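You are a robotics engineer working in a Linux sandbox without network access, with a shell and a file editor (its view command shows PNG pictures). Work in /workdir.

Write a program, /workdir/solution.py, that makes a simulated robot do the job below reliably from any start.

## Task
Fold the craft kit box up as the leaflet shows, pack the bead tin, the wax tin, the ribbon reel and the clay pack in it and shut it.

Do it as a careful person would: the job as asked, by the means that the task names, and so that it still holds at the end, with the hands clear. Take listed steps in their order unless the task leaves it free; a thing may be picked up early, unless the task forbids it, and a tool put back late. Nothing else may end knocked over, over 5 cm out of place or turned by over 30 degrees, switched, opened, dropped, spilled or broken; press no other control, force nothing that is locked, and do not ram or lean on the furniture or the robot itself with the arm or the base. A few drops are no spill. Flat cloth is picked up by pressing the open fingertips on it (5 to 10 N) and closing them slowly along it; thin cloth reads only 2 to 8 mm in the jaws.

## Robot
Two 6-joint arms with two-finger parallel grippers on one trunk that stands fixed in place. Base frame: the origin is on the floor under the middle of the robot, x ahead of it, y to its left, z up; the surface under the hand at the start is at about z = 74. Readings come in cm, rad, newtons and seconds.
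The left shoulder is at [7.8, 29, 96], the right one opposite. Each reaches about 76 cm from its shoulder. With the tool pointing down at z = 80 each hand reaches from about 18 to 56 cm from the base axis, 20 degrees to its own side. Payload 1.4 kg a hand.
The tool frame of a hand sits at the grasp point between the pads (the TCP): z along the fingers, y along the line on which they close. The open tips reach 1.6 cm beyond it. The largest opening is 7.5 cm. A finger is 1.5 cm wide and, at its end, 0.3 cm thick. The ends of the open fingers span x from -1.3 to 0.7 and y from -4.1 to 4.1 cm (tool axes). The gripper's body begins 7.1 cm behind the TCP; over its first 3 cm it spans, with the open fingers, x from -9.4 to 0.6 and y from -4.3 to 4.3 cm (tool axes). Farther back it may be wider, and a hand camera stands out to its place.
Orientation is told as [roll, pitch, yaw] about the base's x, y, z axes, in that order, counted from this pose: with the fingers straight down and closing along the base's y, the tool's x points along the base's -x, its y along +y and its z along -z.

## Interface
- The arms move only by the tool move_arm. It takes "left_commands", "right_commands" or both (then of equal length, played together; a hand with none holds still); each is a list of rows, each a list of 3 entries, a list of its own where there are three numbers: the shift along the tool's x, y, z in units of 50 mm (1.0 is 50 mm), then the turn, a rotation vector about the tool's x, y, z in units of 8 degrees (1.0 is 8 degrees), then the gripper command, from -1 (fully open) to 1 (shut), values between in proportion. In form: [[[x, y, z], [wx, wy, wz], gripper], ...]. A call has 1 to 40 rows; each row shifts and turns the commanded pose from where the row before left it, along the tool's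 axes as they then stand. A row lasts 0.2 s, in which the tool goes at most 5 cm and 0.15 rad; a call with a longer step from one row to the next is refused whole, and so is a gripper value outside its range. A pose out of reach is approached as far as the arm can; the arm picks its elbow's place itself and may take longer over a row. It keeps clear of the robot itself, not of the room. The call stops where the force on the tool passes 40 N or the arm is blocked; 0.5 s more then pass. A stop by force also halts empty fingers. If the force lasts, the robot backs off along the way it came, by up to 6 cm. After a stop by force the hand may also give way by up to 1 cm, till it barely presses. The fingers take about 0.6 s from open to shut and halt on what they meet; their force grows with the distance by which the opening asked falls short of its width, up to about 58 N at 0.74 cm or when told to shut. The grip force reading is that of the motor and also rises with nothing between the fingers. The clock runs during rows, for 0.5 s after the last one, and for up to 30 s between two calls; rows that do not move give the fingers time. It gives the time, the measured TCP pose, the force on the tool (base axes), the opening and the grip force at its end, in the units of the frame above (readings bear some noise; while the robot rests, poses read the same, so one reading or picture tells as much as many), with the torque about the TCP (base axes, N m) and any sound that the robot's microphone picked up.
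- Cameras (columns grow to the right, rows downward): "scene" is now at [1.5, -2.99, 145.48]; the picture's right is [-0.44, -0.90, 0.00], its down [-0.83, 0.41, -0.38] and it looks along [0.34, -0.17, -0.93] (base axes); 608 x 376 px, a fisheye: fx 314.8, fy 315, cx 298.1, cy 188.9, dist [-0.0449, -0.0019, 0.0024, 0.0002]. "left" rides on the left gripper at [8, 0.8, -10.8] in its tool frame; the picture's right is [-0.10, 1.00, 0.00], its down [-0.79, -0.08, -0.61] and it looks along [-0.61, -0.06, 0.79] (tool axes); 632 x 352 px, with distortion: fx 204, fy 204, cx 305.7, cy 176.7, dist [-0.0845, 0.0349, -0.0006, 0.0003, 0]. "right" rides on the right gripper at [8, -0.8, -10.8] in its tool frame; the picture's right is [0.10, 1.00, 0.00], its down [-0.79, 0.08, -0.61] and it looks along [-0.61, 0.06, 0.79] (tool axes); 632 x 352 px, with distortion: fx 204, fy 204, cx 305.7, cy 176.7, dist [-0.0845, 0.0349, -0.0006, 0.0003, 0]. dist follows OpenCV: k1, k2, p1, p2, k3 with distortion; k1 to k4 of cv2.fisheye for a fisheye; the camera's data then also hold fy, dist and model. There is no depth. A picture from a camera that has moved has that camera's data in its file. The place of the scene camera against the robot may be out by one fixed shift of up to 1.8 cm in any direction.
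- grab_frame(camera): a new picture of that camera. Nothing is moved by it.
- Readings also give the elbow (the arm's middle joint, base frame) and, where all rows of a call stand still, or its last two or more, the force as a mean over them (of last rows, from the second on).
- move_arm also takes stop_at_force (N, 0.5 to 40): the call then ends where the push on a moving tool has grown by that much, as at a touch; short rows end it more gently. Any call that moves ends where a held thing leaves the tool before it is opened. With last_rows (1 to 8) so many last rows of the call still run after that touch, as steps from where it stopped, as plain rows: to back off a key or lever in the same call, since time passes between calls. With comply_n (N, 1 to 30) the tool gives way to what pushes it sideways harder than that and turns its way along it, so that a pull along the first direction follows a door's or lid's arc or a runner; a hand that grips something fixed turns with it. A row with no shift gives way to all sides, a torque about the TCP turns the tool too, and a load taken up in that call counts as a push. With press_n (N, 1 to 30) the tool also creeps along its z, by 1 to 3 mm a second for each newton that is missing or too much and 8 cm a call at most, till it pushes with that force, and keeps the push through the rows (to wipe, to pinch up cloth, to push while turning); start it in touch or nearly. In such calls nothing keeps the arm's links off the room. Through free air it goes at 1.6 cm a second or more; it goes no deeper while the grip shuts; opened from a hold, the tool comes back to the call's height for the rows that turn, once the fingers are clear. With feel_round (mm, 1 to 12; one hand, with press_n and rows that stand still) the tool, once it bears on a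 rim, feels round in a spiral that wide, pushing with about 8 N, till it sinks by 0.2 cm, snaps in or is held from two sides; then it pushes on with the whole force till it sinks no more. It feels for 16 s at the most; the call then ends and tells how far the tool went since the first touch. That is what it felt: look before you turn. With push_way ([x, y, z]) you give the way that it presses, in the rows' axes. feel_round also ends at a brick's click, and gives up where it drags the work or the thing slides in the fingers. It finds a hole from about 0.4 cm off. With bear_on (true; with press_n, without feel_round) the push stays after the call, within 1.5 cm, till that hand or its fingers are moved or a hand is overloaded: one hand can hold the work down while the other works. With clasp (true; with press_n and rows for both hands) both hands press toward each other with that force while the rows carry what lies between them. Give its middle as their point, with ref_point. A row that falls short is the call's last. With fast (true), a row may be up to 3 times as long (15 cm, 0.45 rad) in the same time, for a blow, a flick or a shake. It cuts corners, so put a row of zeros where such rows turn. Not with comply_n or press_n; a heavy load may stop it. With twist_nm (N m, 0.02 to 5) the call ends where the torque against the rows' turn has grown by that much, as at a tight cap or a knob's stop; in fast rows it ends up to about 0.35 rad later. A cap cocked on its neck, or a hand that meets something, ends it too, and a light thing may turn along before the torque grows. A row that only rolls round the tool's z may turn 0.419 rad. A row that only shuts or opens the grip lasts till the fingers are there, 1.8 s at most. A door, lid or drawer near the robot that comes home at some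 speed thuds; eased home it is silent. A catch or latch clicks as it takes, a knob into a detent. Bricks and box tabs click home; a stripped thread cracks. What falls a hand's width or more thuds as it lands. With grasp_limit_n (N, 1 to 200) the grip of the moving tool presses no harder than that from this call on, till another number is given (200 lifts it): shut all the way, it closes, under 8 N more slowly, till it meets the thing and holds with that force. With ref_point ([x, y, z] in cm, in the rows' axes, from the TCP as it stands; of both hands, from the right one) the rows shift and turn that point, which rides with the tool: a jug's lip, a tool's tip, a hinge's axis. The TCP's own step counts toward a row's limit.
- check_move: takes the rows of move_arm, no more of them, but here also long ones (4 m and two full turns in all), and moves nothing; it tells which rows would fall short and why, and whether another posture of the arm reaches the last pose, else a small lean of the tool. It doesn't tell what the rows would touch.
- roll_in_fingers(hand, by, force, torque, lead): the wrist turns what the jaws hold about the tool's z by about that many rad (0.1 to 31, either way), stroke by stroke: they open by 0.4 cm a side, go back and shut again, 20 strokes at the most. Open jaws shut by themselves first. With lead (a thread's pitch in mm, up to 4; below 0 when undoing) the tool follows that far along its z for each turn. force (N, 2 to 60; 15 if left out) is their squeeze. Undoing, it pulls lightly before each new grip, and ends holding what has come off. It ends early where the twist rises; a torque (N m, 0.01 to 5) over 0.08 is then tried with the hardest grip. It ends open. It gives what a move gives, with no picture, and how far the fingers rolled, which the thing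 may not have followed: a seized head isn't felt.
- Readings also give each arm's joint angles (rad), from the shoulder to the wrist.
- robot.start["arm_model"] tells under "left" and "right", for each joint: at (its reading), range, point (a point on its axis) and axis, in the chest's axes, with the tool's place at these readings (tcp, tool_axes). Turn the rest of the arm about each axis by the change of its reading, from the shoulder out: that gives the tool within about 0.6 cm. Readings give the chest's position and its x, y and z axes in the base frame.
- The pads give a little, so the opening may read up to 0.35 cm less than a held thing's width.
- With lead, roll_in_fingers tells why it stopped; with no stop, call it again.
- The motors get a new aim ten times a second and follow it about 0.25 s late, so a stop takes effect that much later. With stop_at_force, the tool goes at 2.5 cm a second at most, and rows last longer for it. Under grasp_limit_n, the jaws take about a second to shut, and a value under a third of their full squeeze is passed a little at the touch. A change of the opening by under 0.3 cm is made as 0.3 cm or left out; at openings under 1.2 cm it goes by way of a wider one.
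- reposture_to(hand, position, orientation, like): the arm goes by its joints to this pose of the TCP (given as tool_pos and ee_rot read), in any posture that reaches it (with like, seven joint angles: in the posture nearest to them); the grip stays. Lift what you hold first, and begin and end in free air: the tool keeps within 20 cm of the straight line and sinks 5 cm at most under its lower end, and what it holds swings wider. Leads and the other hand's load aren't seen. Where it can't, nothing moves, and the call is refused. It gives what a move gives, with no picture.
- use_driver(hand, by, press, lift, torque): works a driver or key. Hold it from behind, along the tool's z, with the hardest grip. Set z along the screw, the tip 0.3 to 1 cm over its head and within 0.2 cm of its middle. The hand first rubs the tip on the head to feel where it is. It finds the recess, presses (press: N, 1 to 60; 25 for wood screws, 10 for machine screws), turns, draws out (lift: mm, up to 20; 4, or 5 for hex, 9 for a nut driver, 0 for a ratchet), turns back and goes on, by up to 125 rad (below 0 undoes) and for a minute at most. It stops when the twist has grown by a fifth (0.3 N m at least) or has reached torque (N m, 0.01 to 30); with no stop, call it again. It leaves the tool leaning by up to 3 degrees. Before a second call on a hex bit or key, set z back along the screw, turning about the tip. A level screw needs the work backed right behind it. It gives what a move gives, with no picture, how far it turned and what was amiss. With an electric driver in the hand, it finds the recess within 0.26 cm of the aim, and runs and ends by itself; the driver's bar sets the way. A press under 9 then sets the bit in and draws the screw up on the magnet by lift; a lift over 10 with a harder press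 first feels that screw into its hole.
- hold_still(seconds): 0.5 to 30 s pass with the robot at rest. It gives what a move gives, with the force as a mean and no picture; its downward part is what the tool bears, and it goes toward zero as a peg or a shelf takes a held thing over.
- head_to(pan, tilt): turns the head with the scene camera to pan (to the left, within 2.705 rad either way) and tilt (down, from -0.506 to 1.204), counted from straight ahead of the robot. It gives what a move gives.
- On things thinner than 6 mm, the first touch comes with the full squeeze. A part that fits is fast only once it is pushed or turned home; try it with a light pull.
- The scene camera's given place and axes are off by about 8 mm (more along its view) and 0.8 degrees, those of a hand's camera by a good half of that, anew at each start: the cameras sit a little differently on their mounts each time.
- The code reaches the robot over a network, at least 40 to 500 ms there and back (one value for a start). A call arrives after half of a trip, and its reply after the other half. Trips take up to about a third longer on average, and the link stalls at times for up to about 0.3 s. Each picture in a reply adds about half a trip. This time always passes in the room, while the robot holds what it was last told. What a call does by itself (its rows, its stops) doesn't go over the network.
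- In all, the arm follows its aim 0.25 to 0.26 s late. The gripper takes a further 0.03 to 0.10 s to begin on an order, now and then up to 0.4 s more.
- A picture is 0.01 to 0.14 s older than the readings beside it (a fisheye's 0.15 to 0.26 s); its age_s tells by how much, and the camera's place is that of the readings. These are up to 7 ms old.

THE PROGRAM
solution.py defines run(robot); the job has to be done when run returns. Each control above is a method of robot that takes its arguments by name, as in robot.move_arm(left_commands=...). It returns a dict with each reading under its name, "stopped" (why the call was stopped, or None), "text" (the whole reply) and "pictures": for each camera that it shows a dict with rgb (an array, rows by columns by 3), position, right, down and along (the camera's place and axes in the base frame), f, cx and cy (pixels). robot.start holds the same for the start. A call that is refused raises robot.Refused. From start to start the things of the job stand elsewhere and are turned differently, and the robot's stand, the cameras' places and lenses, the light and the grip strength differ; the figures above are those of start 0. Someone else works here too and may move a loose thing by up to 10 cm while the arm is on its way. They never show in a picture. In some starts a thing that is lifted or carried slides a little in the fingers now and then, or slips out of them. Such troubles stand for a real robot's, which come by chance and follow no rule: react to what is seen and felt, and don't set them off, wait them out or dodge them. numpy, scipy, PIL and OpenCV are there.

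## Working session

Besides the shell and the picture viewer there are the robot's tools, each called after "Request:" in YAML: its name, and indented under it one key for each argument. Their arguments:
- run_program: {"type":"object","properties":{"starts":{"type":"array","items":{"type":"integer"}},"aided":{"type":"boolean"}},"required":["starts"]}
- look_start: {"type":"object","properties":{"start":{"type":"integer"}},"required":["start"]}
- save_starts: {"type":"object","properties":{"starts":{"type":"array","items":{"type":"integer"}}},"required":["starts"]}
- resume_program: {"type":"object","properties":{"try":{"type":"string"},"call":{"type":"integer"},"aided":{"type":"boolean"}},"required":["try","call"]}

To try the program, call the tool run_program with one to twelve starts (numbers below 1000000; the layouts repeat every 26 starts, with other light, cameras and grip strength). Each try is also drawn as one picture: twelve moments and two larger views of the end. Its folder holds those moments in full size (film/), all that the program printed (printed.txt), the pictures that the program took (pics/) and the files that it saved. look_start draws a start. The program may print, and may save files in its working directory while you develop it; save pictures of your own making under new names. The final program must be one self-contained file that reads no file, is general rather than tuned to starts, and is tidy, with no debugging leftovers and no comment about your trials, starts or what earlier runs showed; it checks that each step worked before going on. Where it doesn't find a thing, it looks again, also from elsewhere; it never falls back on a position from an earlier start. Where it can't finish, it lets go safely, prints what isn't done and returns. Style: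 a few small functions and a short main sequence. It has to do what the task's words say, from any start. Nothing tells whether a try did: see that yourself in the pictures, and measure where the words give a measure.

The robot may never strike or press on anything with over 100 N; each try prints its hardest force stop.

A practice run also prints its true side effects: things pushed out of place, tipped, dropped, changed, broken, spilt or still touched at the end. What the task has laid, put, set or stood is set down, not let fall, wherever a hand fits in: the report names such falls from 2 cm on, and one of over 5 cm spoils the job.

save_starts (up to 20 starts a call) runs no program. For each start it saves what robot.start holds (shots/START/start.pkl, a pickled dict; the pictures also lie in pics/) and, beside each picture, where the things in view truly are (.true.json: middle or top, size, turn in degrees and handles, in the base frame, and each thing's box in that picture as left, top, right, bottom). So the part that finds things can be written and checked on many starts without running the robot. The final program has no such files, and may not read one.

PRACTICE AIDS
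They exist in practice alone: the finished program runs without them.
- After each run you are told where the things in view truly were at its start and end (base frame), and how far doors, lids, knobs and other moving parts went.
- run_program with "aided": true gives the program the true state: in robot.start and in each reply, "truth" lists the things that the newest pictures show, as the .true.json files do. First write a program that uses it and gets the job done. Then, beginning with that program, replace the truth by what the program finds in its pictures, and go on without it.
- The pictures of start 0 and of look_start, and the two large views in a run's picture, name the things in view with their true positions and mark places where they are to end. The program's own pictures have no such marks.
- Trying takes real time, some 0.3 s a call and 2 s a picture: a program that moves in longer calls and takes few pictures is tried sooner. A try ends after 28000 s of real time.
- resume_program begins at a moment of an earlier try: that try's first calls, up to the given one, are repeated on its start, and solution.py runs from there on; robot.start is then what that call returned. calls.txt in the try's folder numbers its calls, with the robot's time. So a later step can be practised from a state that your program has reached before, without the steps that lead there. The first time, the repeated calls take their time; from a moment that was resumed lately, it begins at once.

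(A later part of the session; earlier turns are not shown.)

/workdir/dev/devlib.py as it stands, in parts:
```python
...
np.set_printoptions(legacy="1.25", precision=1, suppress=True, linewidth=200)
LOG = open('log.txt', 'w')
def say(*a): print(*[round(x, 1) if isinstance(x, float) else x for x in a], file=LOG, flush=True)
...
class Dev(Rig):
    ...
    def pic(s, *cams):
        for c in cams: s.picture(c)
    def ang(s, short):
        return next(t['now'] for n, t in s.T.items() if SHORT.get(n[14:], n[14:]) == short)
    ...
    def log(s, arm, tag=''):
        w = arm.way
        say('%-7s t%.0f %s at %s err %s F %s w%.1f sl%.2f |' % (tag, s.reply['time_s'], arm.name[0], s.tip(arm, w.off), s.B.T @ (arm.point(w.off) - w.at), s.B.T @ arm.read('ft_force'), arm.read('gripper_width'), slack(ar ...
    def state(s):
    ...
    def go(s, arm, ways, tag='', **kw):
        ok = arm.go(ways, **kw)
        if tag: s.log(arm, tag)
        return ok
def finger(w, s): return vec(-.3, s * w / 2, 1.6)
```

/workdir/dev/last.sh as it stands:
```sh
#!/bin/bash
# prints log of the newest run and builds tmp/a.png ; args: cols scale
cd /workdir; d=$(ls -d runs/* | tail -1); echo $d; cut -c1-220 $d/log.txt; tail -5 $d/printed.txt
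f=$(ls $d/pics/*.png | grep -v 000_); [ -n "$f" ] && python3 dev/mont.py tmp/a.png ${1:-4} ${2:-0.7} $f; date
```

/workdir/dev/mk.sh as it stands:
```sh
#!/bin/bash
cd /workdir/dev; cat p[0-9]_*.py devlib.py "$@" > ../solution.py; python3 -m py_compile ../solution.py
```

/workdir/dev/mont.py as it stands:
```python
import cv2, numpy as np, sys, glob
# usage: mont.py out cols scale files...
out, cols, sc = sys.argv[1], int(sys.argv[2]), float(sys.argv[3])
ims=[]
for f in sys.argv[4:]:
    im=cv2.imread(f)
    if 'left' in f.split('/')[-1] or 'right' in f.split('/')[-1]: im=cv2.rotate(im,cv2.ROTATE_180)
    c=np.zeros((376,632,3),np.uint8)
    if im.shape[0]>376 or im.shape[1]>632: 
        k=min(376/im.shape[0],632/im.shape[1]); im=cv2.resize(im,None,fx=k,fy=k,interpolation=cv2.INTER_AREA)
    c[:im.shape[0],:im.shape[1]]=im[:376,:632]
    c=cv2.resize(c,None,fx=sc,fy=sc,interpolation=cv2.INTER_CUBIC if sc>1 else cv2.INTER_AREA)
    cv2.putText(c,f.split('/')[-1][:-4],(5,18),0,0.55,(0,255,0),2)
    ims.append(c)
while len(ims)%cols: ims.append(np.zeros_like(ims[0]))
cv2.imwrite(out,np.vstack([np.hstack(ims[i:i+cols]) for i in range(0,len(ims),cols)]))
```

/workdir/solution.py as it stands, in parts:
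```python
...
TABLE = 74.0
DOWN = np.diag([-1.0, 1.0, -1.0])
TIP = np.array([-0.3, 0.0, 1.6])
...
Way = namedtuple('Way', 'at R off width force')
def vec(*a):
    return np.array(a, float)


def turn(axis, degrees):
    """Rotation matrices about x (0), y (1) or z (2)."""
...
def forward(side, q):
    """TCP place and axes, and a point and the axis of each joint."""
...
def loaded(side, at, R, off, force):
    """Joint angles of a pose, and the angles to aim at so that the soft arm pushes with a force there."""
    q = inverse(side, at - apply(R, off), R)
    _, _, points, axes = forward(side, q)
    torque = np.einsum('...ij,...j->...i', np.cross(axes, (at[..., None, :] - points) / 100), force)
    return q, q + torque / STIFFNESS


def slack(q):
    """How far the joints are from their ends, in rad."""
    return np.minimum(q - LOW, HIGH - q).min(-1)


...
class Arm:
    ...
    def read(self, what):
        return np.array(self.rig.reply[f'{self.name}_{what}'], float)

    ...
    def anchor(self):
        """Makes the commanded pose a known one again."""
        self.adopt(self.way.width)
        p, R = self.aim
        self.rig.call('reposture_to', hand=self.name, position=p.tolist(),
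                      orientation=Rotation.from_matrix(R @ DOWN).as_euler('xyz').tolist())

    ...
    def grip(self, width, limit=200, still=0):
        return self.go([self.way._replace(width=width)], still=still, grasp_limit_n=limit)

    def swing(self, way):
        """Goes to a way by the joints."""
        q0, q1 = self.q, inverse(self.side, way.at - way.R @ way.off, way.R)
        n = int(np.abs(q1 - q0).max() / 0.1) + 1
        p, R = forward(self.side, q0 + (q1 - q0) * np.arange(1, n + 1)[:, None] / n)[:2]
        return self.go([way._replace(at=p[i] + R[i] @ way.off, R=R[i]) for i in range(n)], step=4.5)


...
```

View /workdir/tmp/b.png

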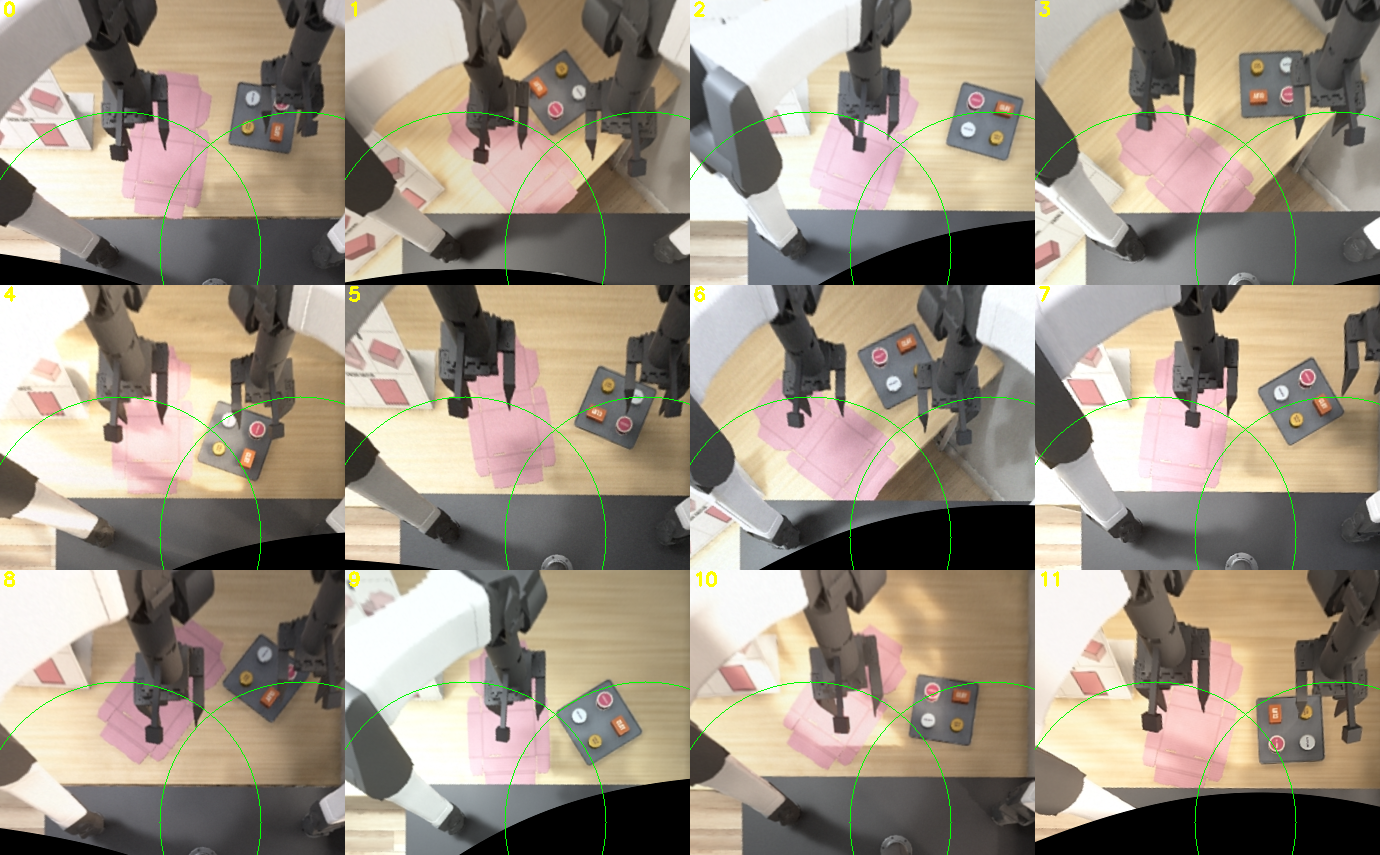

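```bash
cd /workdir; python3 dev/geo.py | tail -n +27 | cut -c1-130; python3 - <<'E'
import json
seen={}
for s in range(26):
    for c in ['scene','left','right']:
        for t in json.load(open(f'shots/{s}/pics/000_{c}.true.json'))['things']:
            if 'shut_open' in t: seen.setdefault(t['name'],set()).add(tuple(t['shut_open']))
print(seen)
E
```

```text
('back wall', 'centre') 26 [10.08  0.01  0.  ] [0.04 0.08 0.  ]
('back wall', 'pivot') 26 [ 7.67 -0.01  0.  ] [0.04 0.07 0.  ]
('front wall', 'centre') 26 [-10.07   0.     0.  ] [0.05 0.06 0.  ]
('front wall', 'pivot') 26 [-7.65 -0.01  0.  ] [0.04 0.04 0.  ]
('inner wall', 'centre') 24 [-15.51   0.01   0.  ] [0.04 0.09 0.  ]
('inner wall', 'handle') 24 [-17.06   0.     0.  ] [0.05 0.09 0.  ]
('inner wall', 'pivot') 24 [-13.14   0.01   0.  ] [0.05 0.08 0.  ]
('inside', 'top') 26 [0.17 0.01 0.2 ] [0.04 0.04 0.  ]
('left back ear', 'centre') 14 [10.01 11.05  0.  ] [0.06 0.05 0.  ]
('left back ear', 'handle') 14 [12.06 10.09  0.  ] [0.07 0.07 0.  ]
('left back ear', 'pivot') 14 [ 7.31 11.12  0.  ] [0.06 0.06 0.  ]
('left front ear', 'centre') 24 [-10.23  11.06   0.  ] [0.09 0.05 0.  ]
('left front ear', 'handle') 24 [-12.52  10.1    0.  ] [0.08 0.06 0.  ]
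('left front ear', 'pivot') 24 [-7.32 11.13  0.  ] [0.08 0.05 0.  ]
('left lid wing', 'centre') 4 [19.93 10.11  0.  ] [0.07 0.11 0.  ]
('left lid wing', 'handle') 4 [21.   11.49  0.  ] [0.08 0.08 0.  ]
('left lid wing', 'pivot') 4 [19.6   8.28  0.  ] [0.08 0.08 0.  ]
('left side', 'centre') 24 [ 0.01 11.07  0.  ] [0.07 0.05 0.  ]
('left side', 'pivot') 24 [0.01 8.66 0.  ] [0.07 0.05 0.  ]
('lid', 'centre') 4 [19.61  0.09  0.  ] [0.03 0.09 0.  ]
('lid', 'pivot') 4 [12.44  0.05  0.  ] [0.05 0.08 0.  ]
('right back ear', 'centre') 23 [ 10.03 -11.05   0.  ] [0.07 0.09 0.  ]
('right back ear', 'handle') 23 [ 12.06 -10.62   0.  ] [0.07 0.09 0.  ]
('right back ear', 'pivot') 23 [  7.32 -11.12   0.  ] [0.07 0.06 0.  ]
('right front ear', 'centre') 24 [-10.24 -11.06   0.  ] [0.06 0.06 0.  ]
('right front ear', 'handle') 24 [-12.54 -10.61   0.  ] [0.06 0.07 0.  ]
('right front ear', 'pivot') 24 [ -7.31 -11.11   0.  ] [0.07 0.04 0.  ]
('right lid wing', 'centre') 5 [19.96 -9.99  0.  ] [0.04 0.14 0.  ]
('right lid wing', 'handle') 5 [ 21.05 -11.38   0.  ] [0.07 0.12 0.  ]
('right lid wing', 'pivot') 5 [19.66 -8.15  0.  ] [0.04 0.14 0.  ]
('right side', 'centre') 25 [  0.01 -11.08   0.  ] [0.07 0.04 0.  ]
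('right side', 'pivot') 25 [ 0.02 -8.64  0.  ] [0.05 0.04 0.  ]
('wall top', 'centre') 24 [-12.81   0.01   0.  ] [0.04 0.06 0.  ]
('wall top', 'pivot') 24 [-12.46  -0.     0.  ] [0.04 0.07 0.  ]
{'craft kit box front wall': {(90.0, 0.0)}, 'craft kit box wall top': {(90.0, 0.0)}, 'craft kit box right front ear': {(90.0, 0.0)}, 'craft kit box inner wall': {(90.0, 0.0)}, 'craft kit box right side': {(90.0, 0.0)}, 'craft kit box left front ear': {(90.0, 0.0)}, 'craft kit box left side': {(90.0, 0.0)}, 'craft kit box back wall': {(90.0, 0.0)}, 'craft kit box right back ear': {(90.0, 0.0)}, 'craft kit box left back ear': {(90.0, 0.0)}, 'craft kit box lid': {(90.0, 0.0)}, 'craft kit box right lid wing': {(90.0, 0.0)}, 'craft kit box left lid wing': {(90.0, 0.0)}}
```

```bash
cd /workdir
cat > dev/p2_model.py <<'E'


# ---------------------------------------------------------------- the box, the hands and the planner

CARD = 0.3


def across(points):
    """A panel that is the same on both sides of the blank's middle line."""
    return points + [(u, -v) for u, v in reversed(points)]


# The flat blank: u runs from the front to the lid, v to the left. Each panel: parent, point and axis of its crease, outline.
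PANELS = {
    'base': (None, None, None, across([(-7.65, 8.65), (7.65, 8.65)])),
    'front': ('base', (-7.65, 0), (0, 1), across([(-12.45, 8.75), (-7.65, 8.75)])),
    'top': ('front', (-12.45, 0), (0, 1), across([(-13.14, 8.4), (-12.45, 8.4)])),
    'inner': ('top', (-13.14, 0), (0, 1), across([(-17.7, 8.35), (-13.14, 8.35)])),
    'back': ('base', (7.65, 0), (0, -1), across([(7.65, 8.6), (12.45, 8.6)])),
    'lid': ('back', (12.45, 0), (0, -1), across([(12.45, 8.2), (26.85, 8.2)])),
    'tuck': ('lid', (26.85, 0), (0, -1), across([(26.85, 7.5), (30.8, 6.5)])),
}
for s, name in ((1, 'left'), (-1, 'right')):
    for part, parent, point, axis, outline in (
            ('side', 'base', (0, 8.65), (s, 0), [(-7.32, 8.65), (7.32, 8.65), (7.32, 13.45), (-7.32, 13.45)]),
            ('front ear', name + ' side', (-7.32, 0), (0, 1), [(-7.32, 8.9), (-7.32, 13.35), (-12.2, 13.35), (-13.15, 12.4), (-13.15, 8.9)]),
            ('back ear', name + ' side', (7.32, 0), (0, -1), [(7.32, 8.9), (7.32, 13.35), (11.8, 13.35), (12.7, 12.4), (12.7, 8.9)]),
            ('wing', 'lid', (0, 8.2), (s, 0), [(12.8, 8.2), (14.5, 10.3), (16, 11.5), (17.8, 12.1), (25.1, 12.1), (26.2, 8.2)])):
        PANELS[f'{name} {part}'] = (parent, (point[0], s * point[1]), axis, [(u, s * v) for u, v in outline])


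class Box:
    """Where the box is and how far each crease is folded, in degrees."""

    def __init__(self, x, y, yaw, angles=()):
        self.origin, self.yaw, self.R = vec(x, y, TABLE), yaw, turn(2, yaw)
        self.angles = {**dict.fromkeys(PANELS, 0.0), **dict(angles)}

    def folded(self, **angles):
        return Box(*self.origin[:2], self.yaw, {**self.angles, **{k.replace('_', ' '): a for k, a in angles.items()}})

    def frame(self, panel):
        """Turn and shift that take a panel from the flat blank to its place, in the box's axes."""
        parent, point, axis, _ = PANELS[panel]
        if parent is None:
            return np.eye(3), vec(0, 0, CARD / 2)
        R, t = self.frame(parent)
        fold, point = turn(int(axis[0] == 0), sum(axis) * self.angles[panel]), vec(*point, 0)
        return R @ fold, t + R @ (point - fold @ point)

    def on(self, panel, u, v, w=0.0):
        R, t = self.frame(panel)
        return R @ vec(u, v, w) + t

    def world(self, p):
        return self.origin + np.asarray(p) @ self.R.T

    def local(self, p):
        return (p - self.origin) @ self.R

    def way(self, at, R, width=None, force=(0, 0, 0), off=TIP):
        """A way given in the box's axes."""
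        return Way(self.world(at), self.R @ R @ DOWN, off, width, self.R @ vec(*force))


def finger(width, side):
    """The end of one finger in the tool's frame."""
    return TIP + vec(0, side * width / 2, 0)


def hand_balls(side, width):
    """Balls that fill the hand, in the tool's frame: x, y, z and radius."""
    balls = [(x, y, -7, 1.9) for x in (-7.5, -4.4, -1.3) for y in (-2.5, 0, 2.5)]
    balls += [(-4.4, 0, z, 3.2) for z in (-11, -14, -17)] + [(x, 0.8 * side, -12, r) for x, r in ((1, 1.4), (4, 1.4), (8.7, 2.4))]
    for s in (-1, 1):
        balls += [(x, s * (width / 2 + r), z, r) for x, z, r in (
            (-0.2, 0.9, 0.4), (-0.2, -1, 0.55), (-1.9, -1, 0.55), (-0.5, -3.3, 1), (-3.4, -3.3, 1), (-1, -5, 1.4), (-5.5, -5, 1.4))]
    return np.array(balls)


def arm_balls(side, q, width):
    """Balls that fill the hand, the wrist and the forearm at these joint angles."""
    p, R, joints, _ = forward(side, q)
    hand = hand_balls(side, width)
    elbow, knuckle, wrist = joints[:, 2:3], joints[:, 3:4], joints[:, 4:5]
    centres = [p[:, None] + hand[:, :3] @ R.transpose(0, 2, 1), (wrist + knuckle) / 2]
    centres += [knuckle + (elbow - knuckle) * t for t in (0, 0.2, 0.4, 0.6)]
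    return np.concatenate(centres, 1), np.concatenate([hand[:, 3], np.full(5, 4.0)])


def apart(a, b):
    """The least distance between two sets of balls."""
    (p, r), (q, s) = a, b
    return (np.linalg.norm(p[..., :, None, :] - q[..., None, :, :], axis=-1) - r[:, None] - s).min()


class Plan:
    """Ways of one arm with their cost: own preference, joint limits and nearness to the robot's own mount."""

    def __init__(self, arm, ways, cost=0.0, **notes):
        self.arm, self.ways, self.notes = arm, ways, notes
        at, R, off, force = (np.array([getattr(w, k) for w in ways]) for k in ('at', 'R', 'off', 'force'))
        q, aim = loaded(arm.side, at, R, off, force)
        self.slack = min(slack(q).min(), slack(aim).min())
        self.balls = centres, radii = arm_balls(arm.side, q, max(w.width or 0 for w in ways))
        self.mount = (np.hypot(np.maximum(centres[..., 0] - 17.5, 0), np.maximum(centres[..., 2] - 88, 0)) - radii).min()
        self.cost = cost + 300 * max(0.2 - self.slack, 0) + 1000 * (self.slack < 0.03) + 15 * max(2.5 - self.mount, 0)

    def keep_from(self, balls, distance=3.0):
        self.gap = apart(self.balls, balls)
        self.cost += 15 * max(distance - self.gap, 0)
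        return self


def cheapest(plans):
    return min(plans, key=lambda plan: plan.cost)


def cheapest_pair(first, second, distance=4.0):
    """The best plan for a hand that holds still in its last way, and the best one for the other hand beside it."""
    first, second = (sorted(plans, key=lambda plan: plan.cost)[:60] for plans in (first, second))
    best = np.inf, None, None
    for a in first:
        for b in second:
            if a.cost + b.cost < best[0]:
                gap = apart((a.balls[0][-1], a.balls[1]), b.balls)
                cost = a.cost + b.cost + 15 * max(distance - gap, 0)
                if cost < best[0]:
                    best, b.gap = (cost, a, b), gap
    return best[1:]
E
python3 - <<'E'
import re
p='/workdir/dev/devlib.py'; s=open(p).read()
s=s.replace("def finger(w, s): return vec(-.3, s * w / 2, 1.6)\n","")
s=s.replace("    def ang(s, short):","""    @property
    def box(s):
        N = {'front wall': 'front', 'wall top': 'top', 'inner wall': 'inner', 'back wall': 'back', 'left lid wing': 'left wing', 'right lid wing': 'right wing', 'tuck flap': 'tuck', 'lid flap': 'tuck'}
        b = s.T['craft kit box']
        return Box(*b['centre'][:2], b['yaw'] + 90, {N.get(n[14:], n[14:]): t['now'] for n, t in s.T.items() if 'now' in t})
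    def ang(s, short):""")
s+='''
def show(tag, *plans):
    for p in plans: say('PLAN', tag, p.arm.name, p.notes, 'cost %.0f slack %.2f mount %.1f gap %.1f' % (p.cost, p.slack, p.mount, getattr(p, 'gap', 99)))
def begin(robot):
    D = Dev(robot); D.left.anchor(); D.right.anchor(); D.pic('scene'); return D, D.left, D.right
'''
open(p,'w').write(s)
E
cat > dev/ops2.py <<'E'
Z = vec(0, 0, 1)
def leaning(box, arm, at, pitch, yaw):
    """Box-frame turn of a tool that is yawed against the arm's heading and pitched away from the shoulder."""
    p = box.world(at); h = np.degrees(np.arctan2(p[1] - 30 * arm.side, p[0] - 6))
    return turn(2, h - box.yaw) @ turn(1, -pitch) @ turn(2, yaw)
def raised(way, z): return way._replace(at=vec(*way.at[:2], TABLE + z), force=np.zeros(3))
def rise(arm, z=12, width=None):
    w = arm.way; at = arm.point(w.off)
    arm.go([w._replace(force=np.zeros(3), at=at + Z * .5, width=width), raised(w._replace(at=at, width=width), z)], step=2)
def park(arm, z=24):
    arm.swing(Way(vec(30, 30 * arm.side, TABLE + z), DOWN, TIP, arm.way.width, np.zeros(3)))
def wall_grips(box, arm, s, us=(0,), rolls=(0, 10, 20, 30)):
    for u in us:
      for flip in (0, 180):
        for roll in rolls:
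            for slant in range(-30, 41, 10):
                R = turn(0, -s * roll) @ turn(1, -slant) @ turn(2, flip)
                at = box.folded(left_side=90 - roll, right_side=90 - roll).on('left side' if s > 0 else 'right side', u, s * 10.6)
                at0 = box.on('left side' if s > 0 else 'right side', u, s * 11.5)
                yield Plan(arm, [box.way(at0 + 6 * Z, R, 5), box.way(at0 - Z, R, 5), box.way(at, R, 5)], abs(roll - 10) * .3 + abs(slant) * .2, flip=flip, roll=roll, slant=slant, u=u)
def take(arm, plan, limit=30):
    arm.swing(raised(plan.ways[0], 13)); arm.go(plan.ways[:2], step=1.5)
    arm.go([plan.ways[2]._replace(width=0)], grasp_limit_n=limit); arm.grip(0, limit)
def ear_sweeps(box, arm, s, e, end=128):
    off = vec(-.9, 0, -.3)
    path = [vec(e * 10.8, s * 12.3, 9), vec(e * 10.8, s * 12.3, 4.6)]
    path += [vec(e * (7.32 + 3.7 * np.cos(a)), s * (9.1 - 3.7 * np.sin(a)), 4.5 + .5 * np.sin(a)) for a in np.radians(np.linspace(0, end, 7))]
    path += [path[-2], path[-2] + 5 * Z]
    for pitch in range(-20, 46, 10):
        for yaw in range(-90, 91, 30):
            R = leaning(box, arm, path[4], pitch, yaw)
            lean = np.degrees(np.arccos((R @ DOWN @ vec(.38, 0, .92)) @ -Z))
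            yield Plan(arm, [box.way(p, R, 0, off=off) for p in path], lean * .3, pitch=pitch, yaw=yaw)
E
cat > dev/e19.py <<'E'
def run(robot):
    D, L, R = begin(robot)
    for s, worker, holder in ((1, L, R), (-1, R, L)):
        park(worker)
        box = D.box
        hold, w = cheapest_pair(wall_grips(box, holder, -s), ear_sweeps(box, worker, s, -1)); show('hold', hold, w)
        take(holder, hold); D.log(holder, 'held'); D.pic('scene')
        for e in (-1, 1):
            w = cheapest(p.keep_from((hold.balls[0][-1], hold.balls[1])) for p in ear_sweeps(D.box, worker, s, e)); show('ear', w)
            worker.swing(raised(w.ways[0], 12))
            D.go(worker, w.ways[:2], 'down', step=1.5); D.pic(worker.name)
            D.go(worker, w.ways[2:6], 'mid', step=1); D.go(worker, w.ways[6:9], 'end', step=1); D.pic(worker.name)
            D.go(worker, w.ways[9:], 'out', step=1.5)
        holder.grip(5); rise(holder); D.log(holder, 'free')
    park(R); park(L); D.pic('scene')
E
dev/mk.sh ops2.py e19.py; cat > dev/dry.py <<'E'
# offline check of planners: python3 dev/dry.py  (exec solution.py, fake arms)
exec(open('/workdir/solution.py').read().replace("LOG = open('log.txt', 'w')","import sys; LOG = sys.stdout"))
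class A:
    def __init__(s,n): s.name=n; s.side=1 if n=='left' else -1
L,R=A('left'),A('right')
E
cat > tmp/t.py <<'E'
exec(open('/workdir/dev/dry.py').read())
box=Box(37.9,20.5,-10,{'left side':76,'right side':80})
t=time.time()
for s,w,h in((1,L,R),(-1,R,L)):
  for e in(-1,1): show('x',*cheapest_pair(wall_grips(box,h,-s),ear_sweeps(box,w,s,e)))
print(time.time()-t)
E
python3 tmp/t.py
```

```text
PLAN x right {'flip': 0, 'roll': 10, 'slant': 0, 'u': 0} cost 0 slack 0.42 mount 7.1 gap 99.0
PLAN x left {'pitch': 10, 'yaw': -60} cost 6 slack 0.38 mount 3.3 gap 4.5
PLAN x right {'flip': 0, 'roll': 10, 'slant': 0, 'u': 0} cost 0 slack 0.42 mount 7.1 gap 99.0
PLAN x left {'pitch': 20, 'yaw': 0} cost 2 slack 0.95 mount 11.2 gap 6.1
PLAN x left {'flip': 0, 'roll': 10, 'slant': 0, 'u': 0} cost 0 slack 0.59 mount 11.3 gap 99.0
PLAN x right {'pitch': 10, 'yaw': 30} cost 11 slack 0.31 mount 2.1 gap 6.0
PLAN x left {'flip': 0, 'roll': 10, 'slant': 0, 'u': 0} cost 0 slack 0.59 mount 11.3 gap 99.0
PLAN x right {'pitch': 30, 'yaw': 0} cost 3 slack 0.64 mount 12.7 gap 6.5
0.20297861099243164
```

Request:
resume_program:
  try: "runs/020_start0"
  call: 121
  aided: true

```text
start 0: the program ran to its end; ended at 357 s after 50 calls; force stops 0; side effects: none; picture: runs/021_start0/film.png
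truly, at the start (base frame, cm): craft kit box middle [37.7, 16.8, 74.1], turned -98.0 degrees; bead tin middle [58.1, -12.1, 75.3], turned 171.0 degrees; craft kit box inside top [37.9, 16.8, 74.3], turned -98.0 degrees; wax tin middle [48.6, -10.6, 75.3], turned 171.0 degrees; ribbon reel middle [56.5, -21.6, 75.3], turned 171.0 degrees; clay pack middle [47.0, -20.1, 75.3], turned 171.0 degrees; craft kit box front wall middle [27.7, 18.3, 74.1], turned to -0.0 degrees (shut 90.0, open 0.0); craft kit box wall top middle [25.0, 18.6, 74.1], turned to -0.0 degrees (shut 90.0, open 0.0); craft kit box right front ear middle [26.0, 7.3, 74.1], turned to -0.0 degrees (shut 90.0, open 0.0); craft kit box inner wall middle [22.3, 19.0, 74.1], turned to -0.0 degrees (shut 90.0, open 0.0); craft kit box right side middle [36.2, 5.9, 74.1], turned to 0.0 degrees (shut 90.0, open 0.0); supplies tray middle [52.6, -16.1, 74.5], turned 171.0 degrees; craft kit box left front ear middle [29.1, 29.2, 74.1], turned to -0.0 degrees (shut 90.0, open 0.0); craft kit box left side middle [39.3, 27.8, 74.1], turned to 0.0 degrees (shut 90.0, open 0.0); craft kit box back wall middle [47.7, 15.4, 74.1], turned to -0.0 degrees (shut 90.0, open 0.0); craft kit box right back ear middle [46.1, 4.5, 74.1], turned to 0.0 degrees (shut 90.0, open 0.0)
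truly, at the end (base frame, cm): craft kit box middle [37.2, 21.4, 74.2], turned -100.0 degrees; bead tin middle [58.1, -12.1, 75.3], turned 171.0 degrees; craft kit box inside top [37.4, 21.4, 74.3], turned -100.0 degrees; wax tin middle [48.6, -10.6, 75.3], turned 171.0 degrees; ribbon reel middle [56.5, -21.6, 75.3], turned 171.0 degrees; clay pack middle [47.0, -20.1, 75.3], turned 171.0 degrees; craft kit box left front ear middle [28.8, 32.3, 76.5], turned to 0.1 degrees (shut 90.0, open 0.0); craft kit box left side middle [38.8, 30.5, 76.5], turned to 77.5 degrees (shut 90.0, open 0.0); craft kit box front wall middle [27.3, 23.2, 74.2], turned to 0.6 degrees (shut 90.0, open 0.0); craft kit box wall top middle [24.6, 23.7, 74.2], turned to 0.8 degrees (shut 90.0, open 0.0); craft kit box inner wall middle [22.0, 24.2, 74.3], turned to 1.1 degrees (shut 90.0, open 0.0); craft kit box right front ear middle [25.5, 14.4, 76.5], turned to 1.2 degrees (shut 90.0, open 0.0); craft kit box right side middle [35.6, 12.5, 76.5], turned to 80.4 degrees (shut 90.0, open 0.0); craft kit box left back ear middle [48.7, 28.6, 76.5], turned to 1.1 degrees (shut 90.0, open 0.0); craft kit box back wall middle [47.1, 19.6, 74.2], turned to 0.1 degrees (shut 90.0, open 0.0); craft kit box right back ear middle [45.4, 11.8, 76.7], turned to 23.5 degrees (shut 90.0, open 0.0)
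truly, parts that move: craft kit box front wall turns from 90 (shut) to 0 (open) degrees: -0 at the start, -4.6 to 0.6 on the way, 0.6 at the end; craft kit box wall top turns from 90 (shut) to 0 (open) degrees: -0 at the start, -0.1 to 1.5 on the way, 0.8 at the end; craft kit box right front ear turns from 90 (shut) to 0 (open) degrees: -0 at the start, -7.9 to 11 on the way, 1.2 at the end; craft kit box inner wall turns from 90 (shut) to 0 (open) degrees: -0 at the start, -0 to 2.2 on the way, 1.1 at the end; craft kit box right side turns from 90 (shut) to 0 (open) degrees: 0 at the start, 0 to 138.2 on the way, 80.4 at the end; craft kit box left front ear turns from 90 (shut) to 0 (open) degrees: -0 at the start, -6.8 to 14.5 on the way, 0.1 at the end; craft kit box left side turns from 90 (shut) to 0 (open) degrees: 0 at the start, 0 to 137.7 on the way, 77.5 at the end; craft kit box back wall turns from 90 (shut) to 0 (open) degrees: -0 at the start, -0.4 to 2.5 on the way, 0.1 at the end
```

```bash
cd /workdir; dev/last.sh 4 0.6
```

```text
runs/021_start0
PLAN hold right {'flip': 0, 'roll': 10, 'slant': 0, 'u': 0} cost 0 slack 0.42 mount 7.1 gap 99.0
PLAN hold left {'pitch': 10, 'yaw': -60} cost 6 slack 0.38 mount 3.3 gap 4.5
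held    t283 r at [-0.2 -8.4  2.1] err [-0.2  0.4  0.1] F [0.1 0.3 2.4] w0.2 sl0.63 | box 37.9 20.3 74.2 y-10 t0 LS76 RS81
PLAN ear left {'pitch': 10, 'yaw': -60} cost 6 slack 0.38 mount 3.4 gap 4.4
down    t288 l at [-11.5  12.1   4.1] err [-0.7 -0.2 -0.5] F [ 1.2 -0.9  0.6] w0.0 sl0.41 | box 37.9 20.3 74.1 y-10 t0 LS76 RS81
mid     t292 l at [-10.8   7.1   4.7] err [-1.9  1.4 -0.2] F [-3.2  4.1  1.2] w0.0 sl0.46 | box 37.9 20.3 74.4 y-10 t1 F-5 LS112 RS81 lfe14 I2
end     t294 l at [-10.6   7.3   4.6] err [-4.1  0.9 -0.3] F [-5.3  1.1  4.1] w0.0 sl0.62 | box 38.9 19.6 74.3 y-13 t1 F-5 LS112 RS81 lfe14 T2 I2
out     t296 l at [-6.8  6.  10.3] err [0.3 0.2 0.3] F [ 0.2  1.4 -0.1] w0.0 sl0.66 | box 38.4 19.7 74.2 y-12 t1 F-2 LS78 RS82
PLAN ear left {'pitch': 20, 'yaw': 0} cost 2 slack 0.98 mount 11.9 gap 5.3
down    t300 l at [10.4 12.3  4.4] err [-0.4 -0.  -0.2] F [-0.2  0.4  1. ] w0.0 sl1.12 | box 38.4 19.7 74.2 y-12 t1 F-2 LS78 RS82
mid     t304 l at [10.5  7.6  5.1] err [1.  1.7 0.2] F [ 2.9  3.9 -1.1] w0.0 sl1.18 | box 38.0 19.3 74.4 y-10 t1 LS106 RS84 lbe7
end     t306 l at [7.1 7.9 5.3] err [1.1 1.1 0.4] F [2.2 1.1 0.2] w0.0 sl0.99 | box 37.5 19.0 74.2 y-10 t0 LS107 RS83
out     t308 l at [ 6.9  6.1 10. ] err [0.2 0.4 0. ] F [-0.1  0.1 -0.2] w0.0 sl1.06 | box 38.0 19.5 74.2 y-11 t0 LS78 RS82
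free    t311 r at [-0.1 -7.7 11.5] err [ 0.1  0.2 -0.5] F [ 1.2  0.2 -0.8] w5.0 sl0.29 | box 38.0 19.5 74.2 y-11 t0 LS78 RS80
PLAN hold left {'flip': 0, 'roll': 10, 'slant': 0, 'u': 0} cost 0 slack 0.58 mount 11.6 gap 99.0
PLAN hold right {'pitch': 10, 'yaw': 30} cost 11 slack 0.41 mount 2.1 gap 6.0
held    t322 l at [-0.1  8.9  1.8] err [-0.2 -0.1 -0.3] F [ 0.3 -0.3  0.6] w0.2 sl0.81 | box 38.4 19.5 74.2 y-8 t0 LS79 RS80
PLAN ear right {'pitch': 20, 'yaw': 30} cost 4 slack 0.80 mount 2.5 gap 7.3
down    t327 r at [-11.2 -12.7   4.4] err [-0.4 -0.4 -0.2] F [-0.8 -0.4  0.7] w0.0 sl1.18 | box 38.4 19.5 74.2 y-8 t0 LS79 RS80
mid     t330 r at [-10.2  -7.3   4.7] err [-1.3 -1.5 -0.2] F [-3.6 -5.1  2.2] w0.0 sl0.98 | box 38.4 19.5 74.3 y-8 t1 F-3 LS79 RS112 rfe11 I2
end     t332 r at [-6.1 -7.6  4.5] err [-0.5 -1.2 -0.4] F [ 0.7 -0.2  0.4] w0.0 sl0.95 | box 39.0 19.7 74.1 y-8 t0 LS80 RS114
out     t335 r at [-6.8 -5.8  9.7] err [ 0.   0.1 -0.3] F [ 0.  -1.  -1.1] w0.0 sl0.80 | box 39.0 19.8 74.2 y-8 t0 LS80 RS81
PLAN ear right {'pitch': 30, 'yaw': 0} cost 3 slack 0.57 mount 13.8 gap 5.9
down    t339 r at [ 10.7 -12.6   4.2] err [-0.2 -0.4 -0.4] F [-0.2 -0.3  0.5] w0.0 sl0.94 | box 38.9 19.7 74.2 y-8 t0 LS80 RS80
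mid     t343 r at [10.1 -5.9  5.2] err [ 0.8 -0.3  0.2] F [-0.6 -2.1  0.6] w0.0 sl0.57 | box 38.6 19.7 74.2 y-8 t0 LS80 RS90 rbe44
end     t345 r at [ 9.2 -6.3  5.2] err [ 2.2 -0.5  0.3] F [5.2 1.5 0.5] w0.0 sl0.82 | box 37.4 20.0 74.3 y-11 t1 LS80 RS92 rbe46
out     t347 r at [ 9.1 -6.   9.2] err [ 1.2 -0.7 -0.8] F [ 1.2 -0.4 -0.4] w0.0 sl0.62 | box 37.6 20.0 75.9 y-10 t10 LS90 RS83 B2 rbe48 L3
free    t350 l at [ 1.3  7.4 12.1] err [0.3 0.1 0.1] F [ 0.2 -0.2 -0.1] w5.0 sl0.48 | box 37.2 21.4 74.2 y-10 t0 LS78 RS80 rbe24
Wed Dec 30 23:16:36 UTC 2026
```

View /workdir/tmp/a.png

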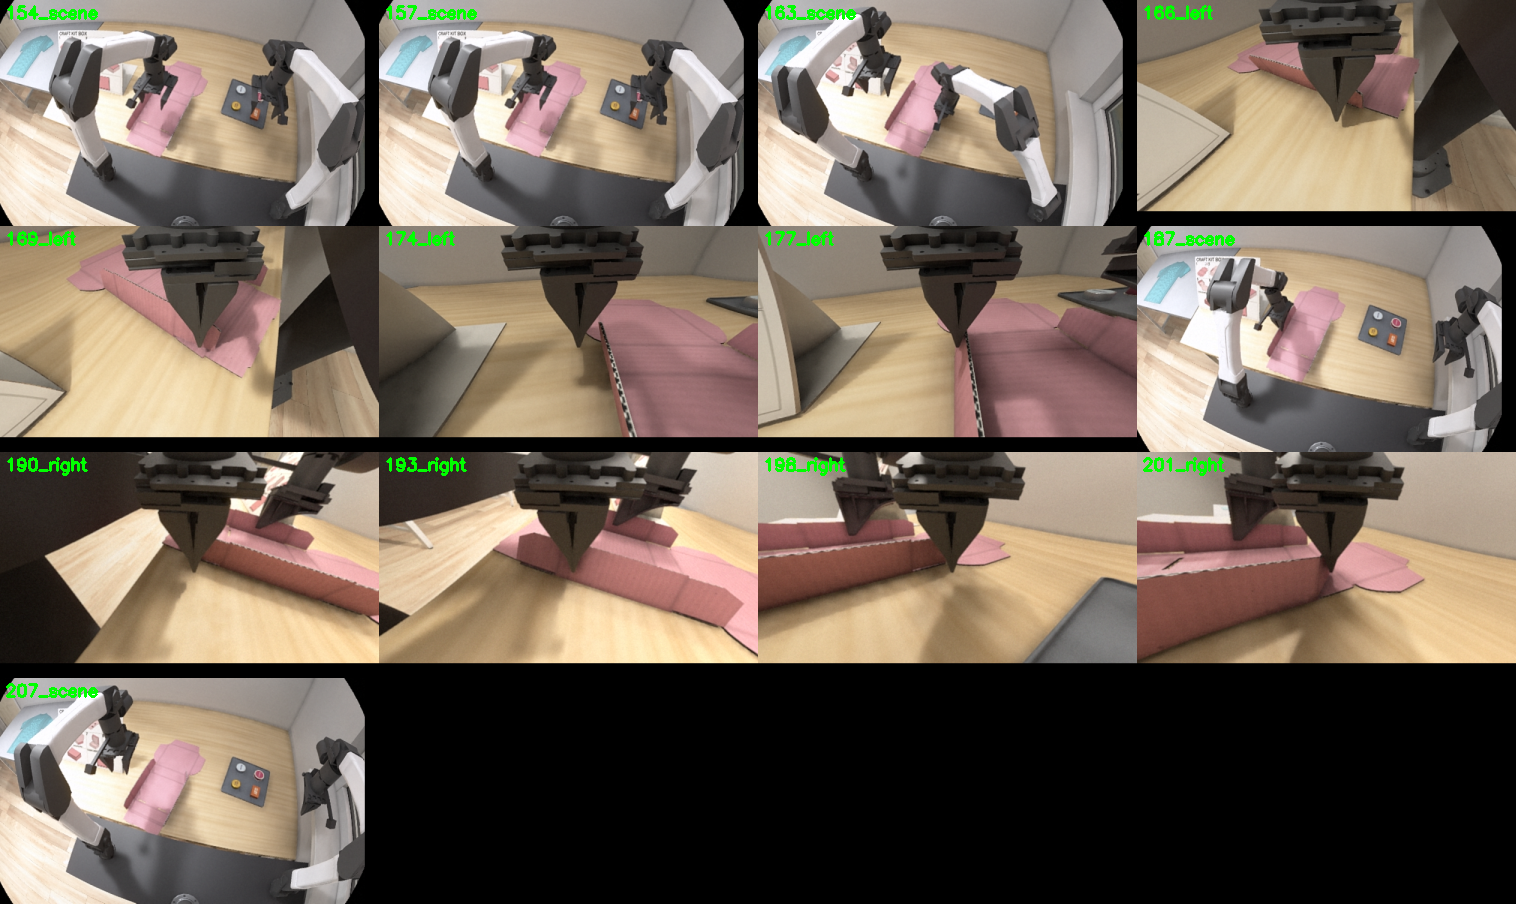

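```bash
cd /workdir; python3 - <<'E'
p='/workdir/dev/ops2.py'; s=open(p).read()
s=s[:s.index('def ear_sweeps')]+'''
BLADE = np.array([(x, y, -3.6) for x in (0.8, -3.6) for y in (-1.25, 1.25)])
def tipped(towards, degrees):
    """Leans an upright thing towards a level direction."""
    return Rotation.from_rotvec(np.cross(Z, towards) * np.radians(degrees)).as_matrix()
def ear_sweeps(box, arm, s, e, rho=4.2, end=140):
    angles = np.radians([0, 25, 50, 75, 100, 120, end])
    normals = [vec(-e * np.sin(a), s * -np.cos(a), 0) * -1 for a in angles]
    path = [vec(e * (7.32 + rho * np.cos(a)), s * (8.9 - rho * np.sin(a)), 1.3 + 1.2 * np.sin(min(a, 1.57))) + .6 * n for a, n in zip(angles, normals)]
    start = path[0] + vec(0, s * 2.2, 0)
    weights = (3, 3, 2, .5, .2, .5, 1)
    for pitch in range(-10, 46, 10):
        for yaw in range(-90, 91, 30):
          for l0, l1 in ((0, 0), (15, 0), (30, 0), (15, 15), (30, 15), (30, 30), (40, 15)):
            R0 = leaning(box, arm, path[3], pitch, yaw)
            Rs = [tipped(n, l) @ R0 for n, l in zip(normals, np.interp(angles, [.9, 1.8], [l0, l1]))]
            bad = [(-(BLADE @ (R @ DOWN).T) @ n).max() for R, n in zip(Rs, normals)]
            cost = 6 * np.dot(weights, np.maximum(bad, 0)) + .1 * (l0 + l1)
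            ways = [box.way(start + 6 * Z, Rs[0], 0), box.way(start, Rs[0], 0)] + [box.way(p, R, 0) for p, R in zip(path, Rs)]
            ways += [ways[-3], ways[-4], ways[-4]._replace(at=ways[-4].at + 5.5 * Z)]
            plan = Plan(arm, ways, cost, pitch=pitch, yaw=yaw, lean=(l0, l1), bad=np.array(bad))
            plan.cost += 15 * max(0, 5.5 - (plan.balls[0][:, :15, 2] - plan.balls[1][:15]).min() + TABLE)
            yield plan
'''
open(p,'w').write(s)
p='/workdir/dev/e19.py'; s=open(p).read()
s=s.replace("""D.go(worker, w.ways[2:6], 'mid', step=1); D.go(worker, w.ways[6:9], 'end', step=1); D.pic(worker.name)""","""for k in range(2, 9): D.go(worker, [w.ways[k]], 'k%d' % k)
            D.pic(worker.name)""").replace("'down', step=1.5); D.pic(worker.name)","'', step=1.5)")
open(p,'w').write(s)
E
dev/mk.sh ops2.py e19.py; python3 tmp/t.py
```

```text
PLAN x right {'flip': 0, 'roll': 20, 'slant': 0, 'u': 0} cost 3 slack 0.76 mount 6.6 gap 99.0
PLAN x left {'pitch': 10, 'yaw': 90, 'lean': (15, 0), 'bad': array([-0. , -0. , -0. ,  0.3,  1. ,  2.2,  3.1])} cost 32 slack 0.20 mount 2.6 gap 5.5
PLAN x right {'flip': 0, 'roll': 10, 'slant': 0, 'u': 0} cost 0 slack 0.42 mount 7.1 gap 99.0
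PLAN x left {'pitch': 20, 'yaw': 30, 'lean': (30, 15), 'bad': array([-0.4, -0. , -0. ,  0.9,  1.7,  1.6,  1.2])} cost 29 slack 0.38 mount 12.0 gap 5.2
PLAN x left {'flip': 0, 'roll': 10, 'slant': 0, 'u': 0} cost 0 slack 0.59 mount 11.3 gap 99.0
PLAN x right {'pitch': 10, 'yaw': 90, 'lean': (15, 15), 'bad': array([ 0.5, -0.3, -0.1, -0. , -0.2,  0.3,  0.8])} cost 84 slack 0.35 mount -1.9 gap 8.5
PLAN x left {'flip': 0, 'roll': 10, 'slant': 0, 'u': 0} cost 0 slack 0.59 mount 11.3 gap 99.0
PLAN x right {'pitch': 30, 'yaw': -90, 'lean': (0, 0), 'bad': array([-0.2,  0.3,  0.7,  1.6,  2.5,  2.9,  3. ])} cost 48 slack 0.49 mount 9.7 gap 10.0
0.8794763088226318
```

```bash
cd /workdir; cat >> dev/ops2.py <<'E'
def carried(way, box, goal):
    return way._replace(at=goal.world(box.local(way.at)), R=goal.R @ box.R.T @ way.R)
def holding(arm): return Plan(arm, [arm.way])
def last(plan): return plan.balls[0][-1], plan.balls[1]
E
cat > dev/e19.py <<'E'
def run(robot):
    D, L, R = begin(robot)
    for s, worker, holder in ((1, L, R), (-1, R, L)):
        park(worker)
        box = D.box
        hold = cheapest(wall_grips(box, holder, -s, rolls=(10, 20))); show('hold', hold)
        take(holder, hold); D.log(holder, 'held')
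        for e, goal in ((-1, Box(42, 17, -5)), (1, Box(35, 16, -8))):
            D.go(holder, [carried(holder.way, D.box, goal)], 'moved'); D.pic('scene')
            w = cheapest(p.keep_from(last(holding(holder))) for p in ear_sweeps(D.box, worker, s, e)); show('ear', w)
            worker.swing(raised(w.ways[0], 12))
            D.go(worker, w.ways[:2], '', step=1.5); D.pic(worker.name)
            for k in range(2, 9): D.go(worker, [w.ways[k]], 'k%d' % k)
            D.pic(worker.name)
            D.go(worker, w.ways[9:], 'out', step=1.5); park(worker)
        holder.grip(5); rise(holder); D.log(holder, 'free')
    park(R); park(L); D.pic('scene')
E
dev/mk.sh ops2.py e19.py; sed -i "s/say('%-7s t%.0f %s at %s err %s F %s w%.1f sl%.2f |' % (tag, s.reply\['time_s'\], arm.name\[0\], s.tip(arm, w.off), s.B.T @ (arm.point(w.off) - w.at), s.B.T @ arm.read('ft_force'), arm.read('gripper_width'), slack(arm.q)), s.state())/f = lambda v, p=1: ','.join('%.*f' % (p, x) for x in v)\n        say('%s t%.0f %s at %s err %s F %s w%.1f |' % (tag, s.reply['time_s'], arm.name[0], f(s.tip(arm, w.off)), f(s.B.T @ (arm.point(w.off) - w.at)), f(s.B.T @ arm.read('ft_force'), 0), arm.read('gripper_width')), s.state())/" dev/devlib.py; dev/mk.sh ops2.py e19.py; grep -n "f = lambda" solution.py | cut -c1-80
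```

```text
352:        f = lambda v, p=1: ','.join('%.*f' % (p, x) for x in v)
```

Request:
resume_program:
  try: "runs/020_start0"
  call: 121
  aided: true

```text
start 0: the program ran to its end; ended at 403 s after 80 calls; force stops 0; side effects: none; picture: runs/022_start0/film.png
truly, at the start (base frame, cm): craft kit box middle [37.7, 16.8, 74.1], turned -98.0 degrees; bead tin middle [58.1, -12.1, 75.3], turned 171.0 degrees; craft kit box inside top [37.9, 16.8, 74.3], turned -98.0 degrees; wax tin middle [48.6, -10.6, 75.3], turned 171.0 degrees; ribbon reel middle [56.5, -21.6, 75.3], turned 171.0 degrees; clay pack middle [47.0, -20.1, 75.3], turned 171.0 degrees; craft kit box front wall middle [27.7, 18.3, 74.1], turned to -0.0 degrees (shut 90.0, open 0.0); craft kit box wall top middle [25.0, 18.6, 74.1], turned to -0.0 degrees (shut 90.0, open 0.0); craft kit box right front ear middle [26.0, 7.3, 74.1], turned to -0.0 degrees (shut 90.0, open 0.0); craft kit box inner wall middle [22.3, 19.0, 74.1], turned to -0.0 degrees (shut 90.0, open 0.0); craft kit box right side middle [36.2, 5.9, 74.1], turned to 0.0 degrees (shut 90.0, open 0.0); supplies tray middle [52.6, -16.1, 74.5], turned 171.0 degrees; craft kit box left front ear middle [29.1, 29.2, 74.1], turned to -0.0 degrees (shut 90.0, open 0.0); craft kit box left side middle [39.3, 27.8, 74.1], turned to 0.0 degrees (shut 90.0, open 0.0); craft kit box back wall middle [47.7, 15.4, 74.1], turned to -0.0 degrees (shut 90.0, open 0.0); craft kit box right back ear middle [46.1, 4.5, 74.1], turned to 0.0 degrees (shut 90.0, open 0.0)
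truly, at the end (base frame, cm): craft kit box middle [34.9, 16.2, 74.2], turned -98.0 degrees; bead tin middle [58.1, -12.1, 75.3], turned 171.0 degrees; craft kit box inside top [35.1, 16.2, 74.3], turned -98.0 degrees; wax tin middle [48.6, -10.6, 75.3], turned 171.0 degrees; ribbon reel middle [56.5, -21.6, 75.3], turned 171.0 degrees; clay pack middle [47.0, -20.1, 75.3], turned 171.0 degrees; craft kit box left front ear middle [27.4, 24.1, 77.2], turned to 64.1 degrees (shut 90.0, open 0.0); craft kit box left side middle [36.2, 25.4, 76.5], turned to 73.8 degrees (shut 90.0, open 0.0); craft kit box left back ear middle [44.2, 21.9, 77.2], turned to 67.3 degrees (shut 90.0, open 0.0); craft kit box front wall middle [24.9, 17.6, 74.2], turned to 0.5 degrees (shut 90.0, open 0.0); craft kit box wall top middle [22.2, 18.0, 74.2], turned to -0.0 degrees (shut 90.0, open 0.0); craft kit box right front ear middle [26.2, 10.7, 77.3], turned to 80.6 degrees (shut 90.0, open 0.0); craft kit box inner wall middle [19.6, 18.4, 74.2], turned to -0.0 degrees (shut 90.0, open 0.0); craft kit box back wall middle [44.9, 14.8, 74.2], turned to -0.2 degrees (shut 90.0, open 0.0); craft kit box right back ear middle [41.8, 8.2, 77.3], turned to 75.4 degrees (shut 90.0, open 0.0); craft kit box right side middle [33.6, 6.9, 76.5], turned to 71.8 degrees (shut 90.0, open 0.0)
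truly, parts that move: craft kit box front wall turns from 90 (shut) to 0 (open) degrees: -0 at the start, -0 to 0.8 on the way, 0.5 at the end; craft kit box wall top turns from 90 (shut) to 0 (open) degrees: -0 at the start, -0.1 to -0 on the way, -0 at the end; craft kit box right front ear turns from 90 (shut) to 0 (open) degrees: -0 at the start, -0.1 to 147.9 on the way, 80.6 at the end; craft kit box inner wall turns from 90 (shut) to 0 (open) degrees: -0 at the start, -0 to -0 on the way, -0 at the end; craft kit box right side turns from 90 (shut) to 0 (open) degrees: 0 at the start, 0 to 85.5 on the way, 71.8 at the end; craft kit box left front ear turns from 90 (shut) to 0 (open) degrees: -0 at the start, -0.9 to 125.5 on the way, 64.1 at the end; craft kit box left side turns from 90 (shut) to 0 (open) degrees: 0 at the start, 0 to 76.5 on the way, 73.8 at the end; craft kit box back wall turns from 90 (shut) to 0 (open) degrees: -0 at the start, -0.8 to 0.6 on the way, -0.2 at the end
```

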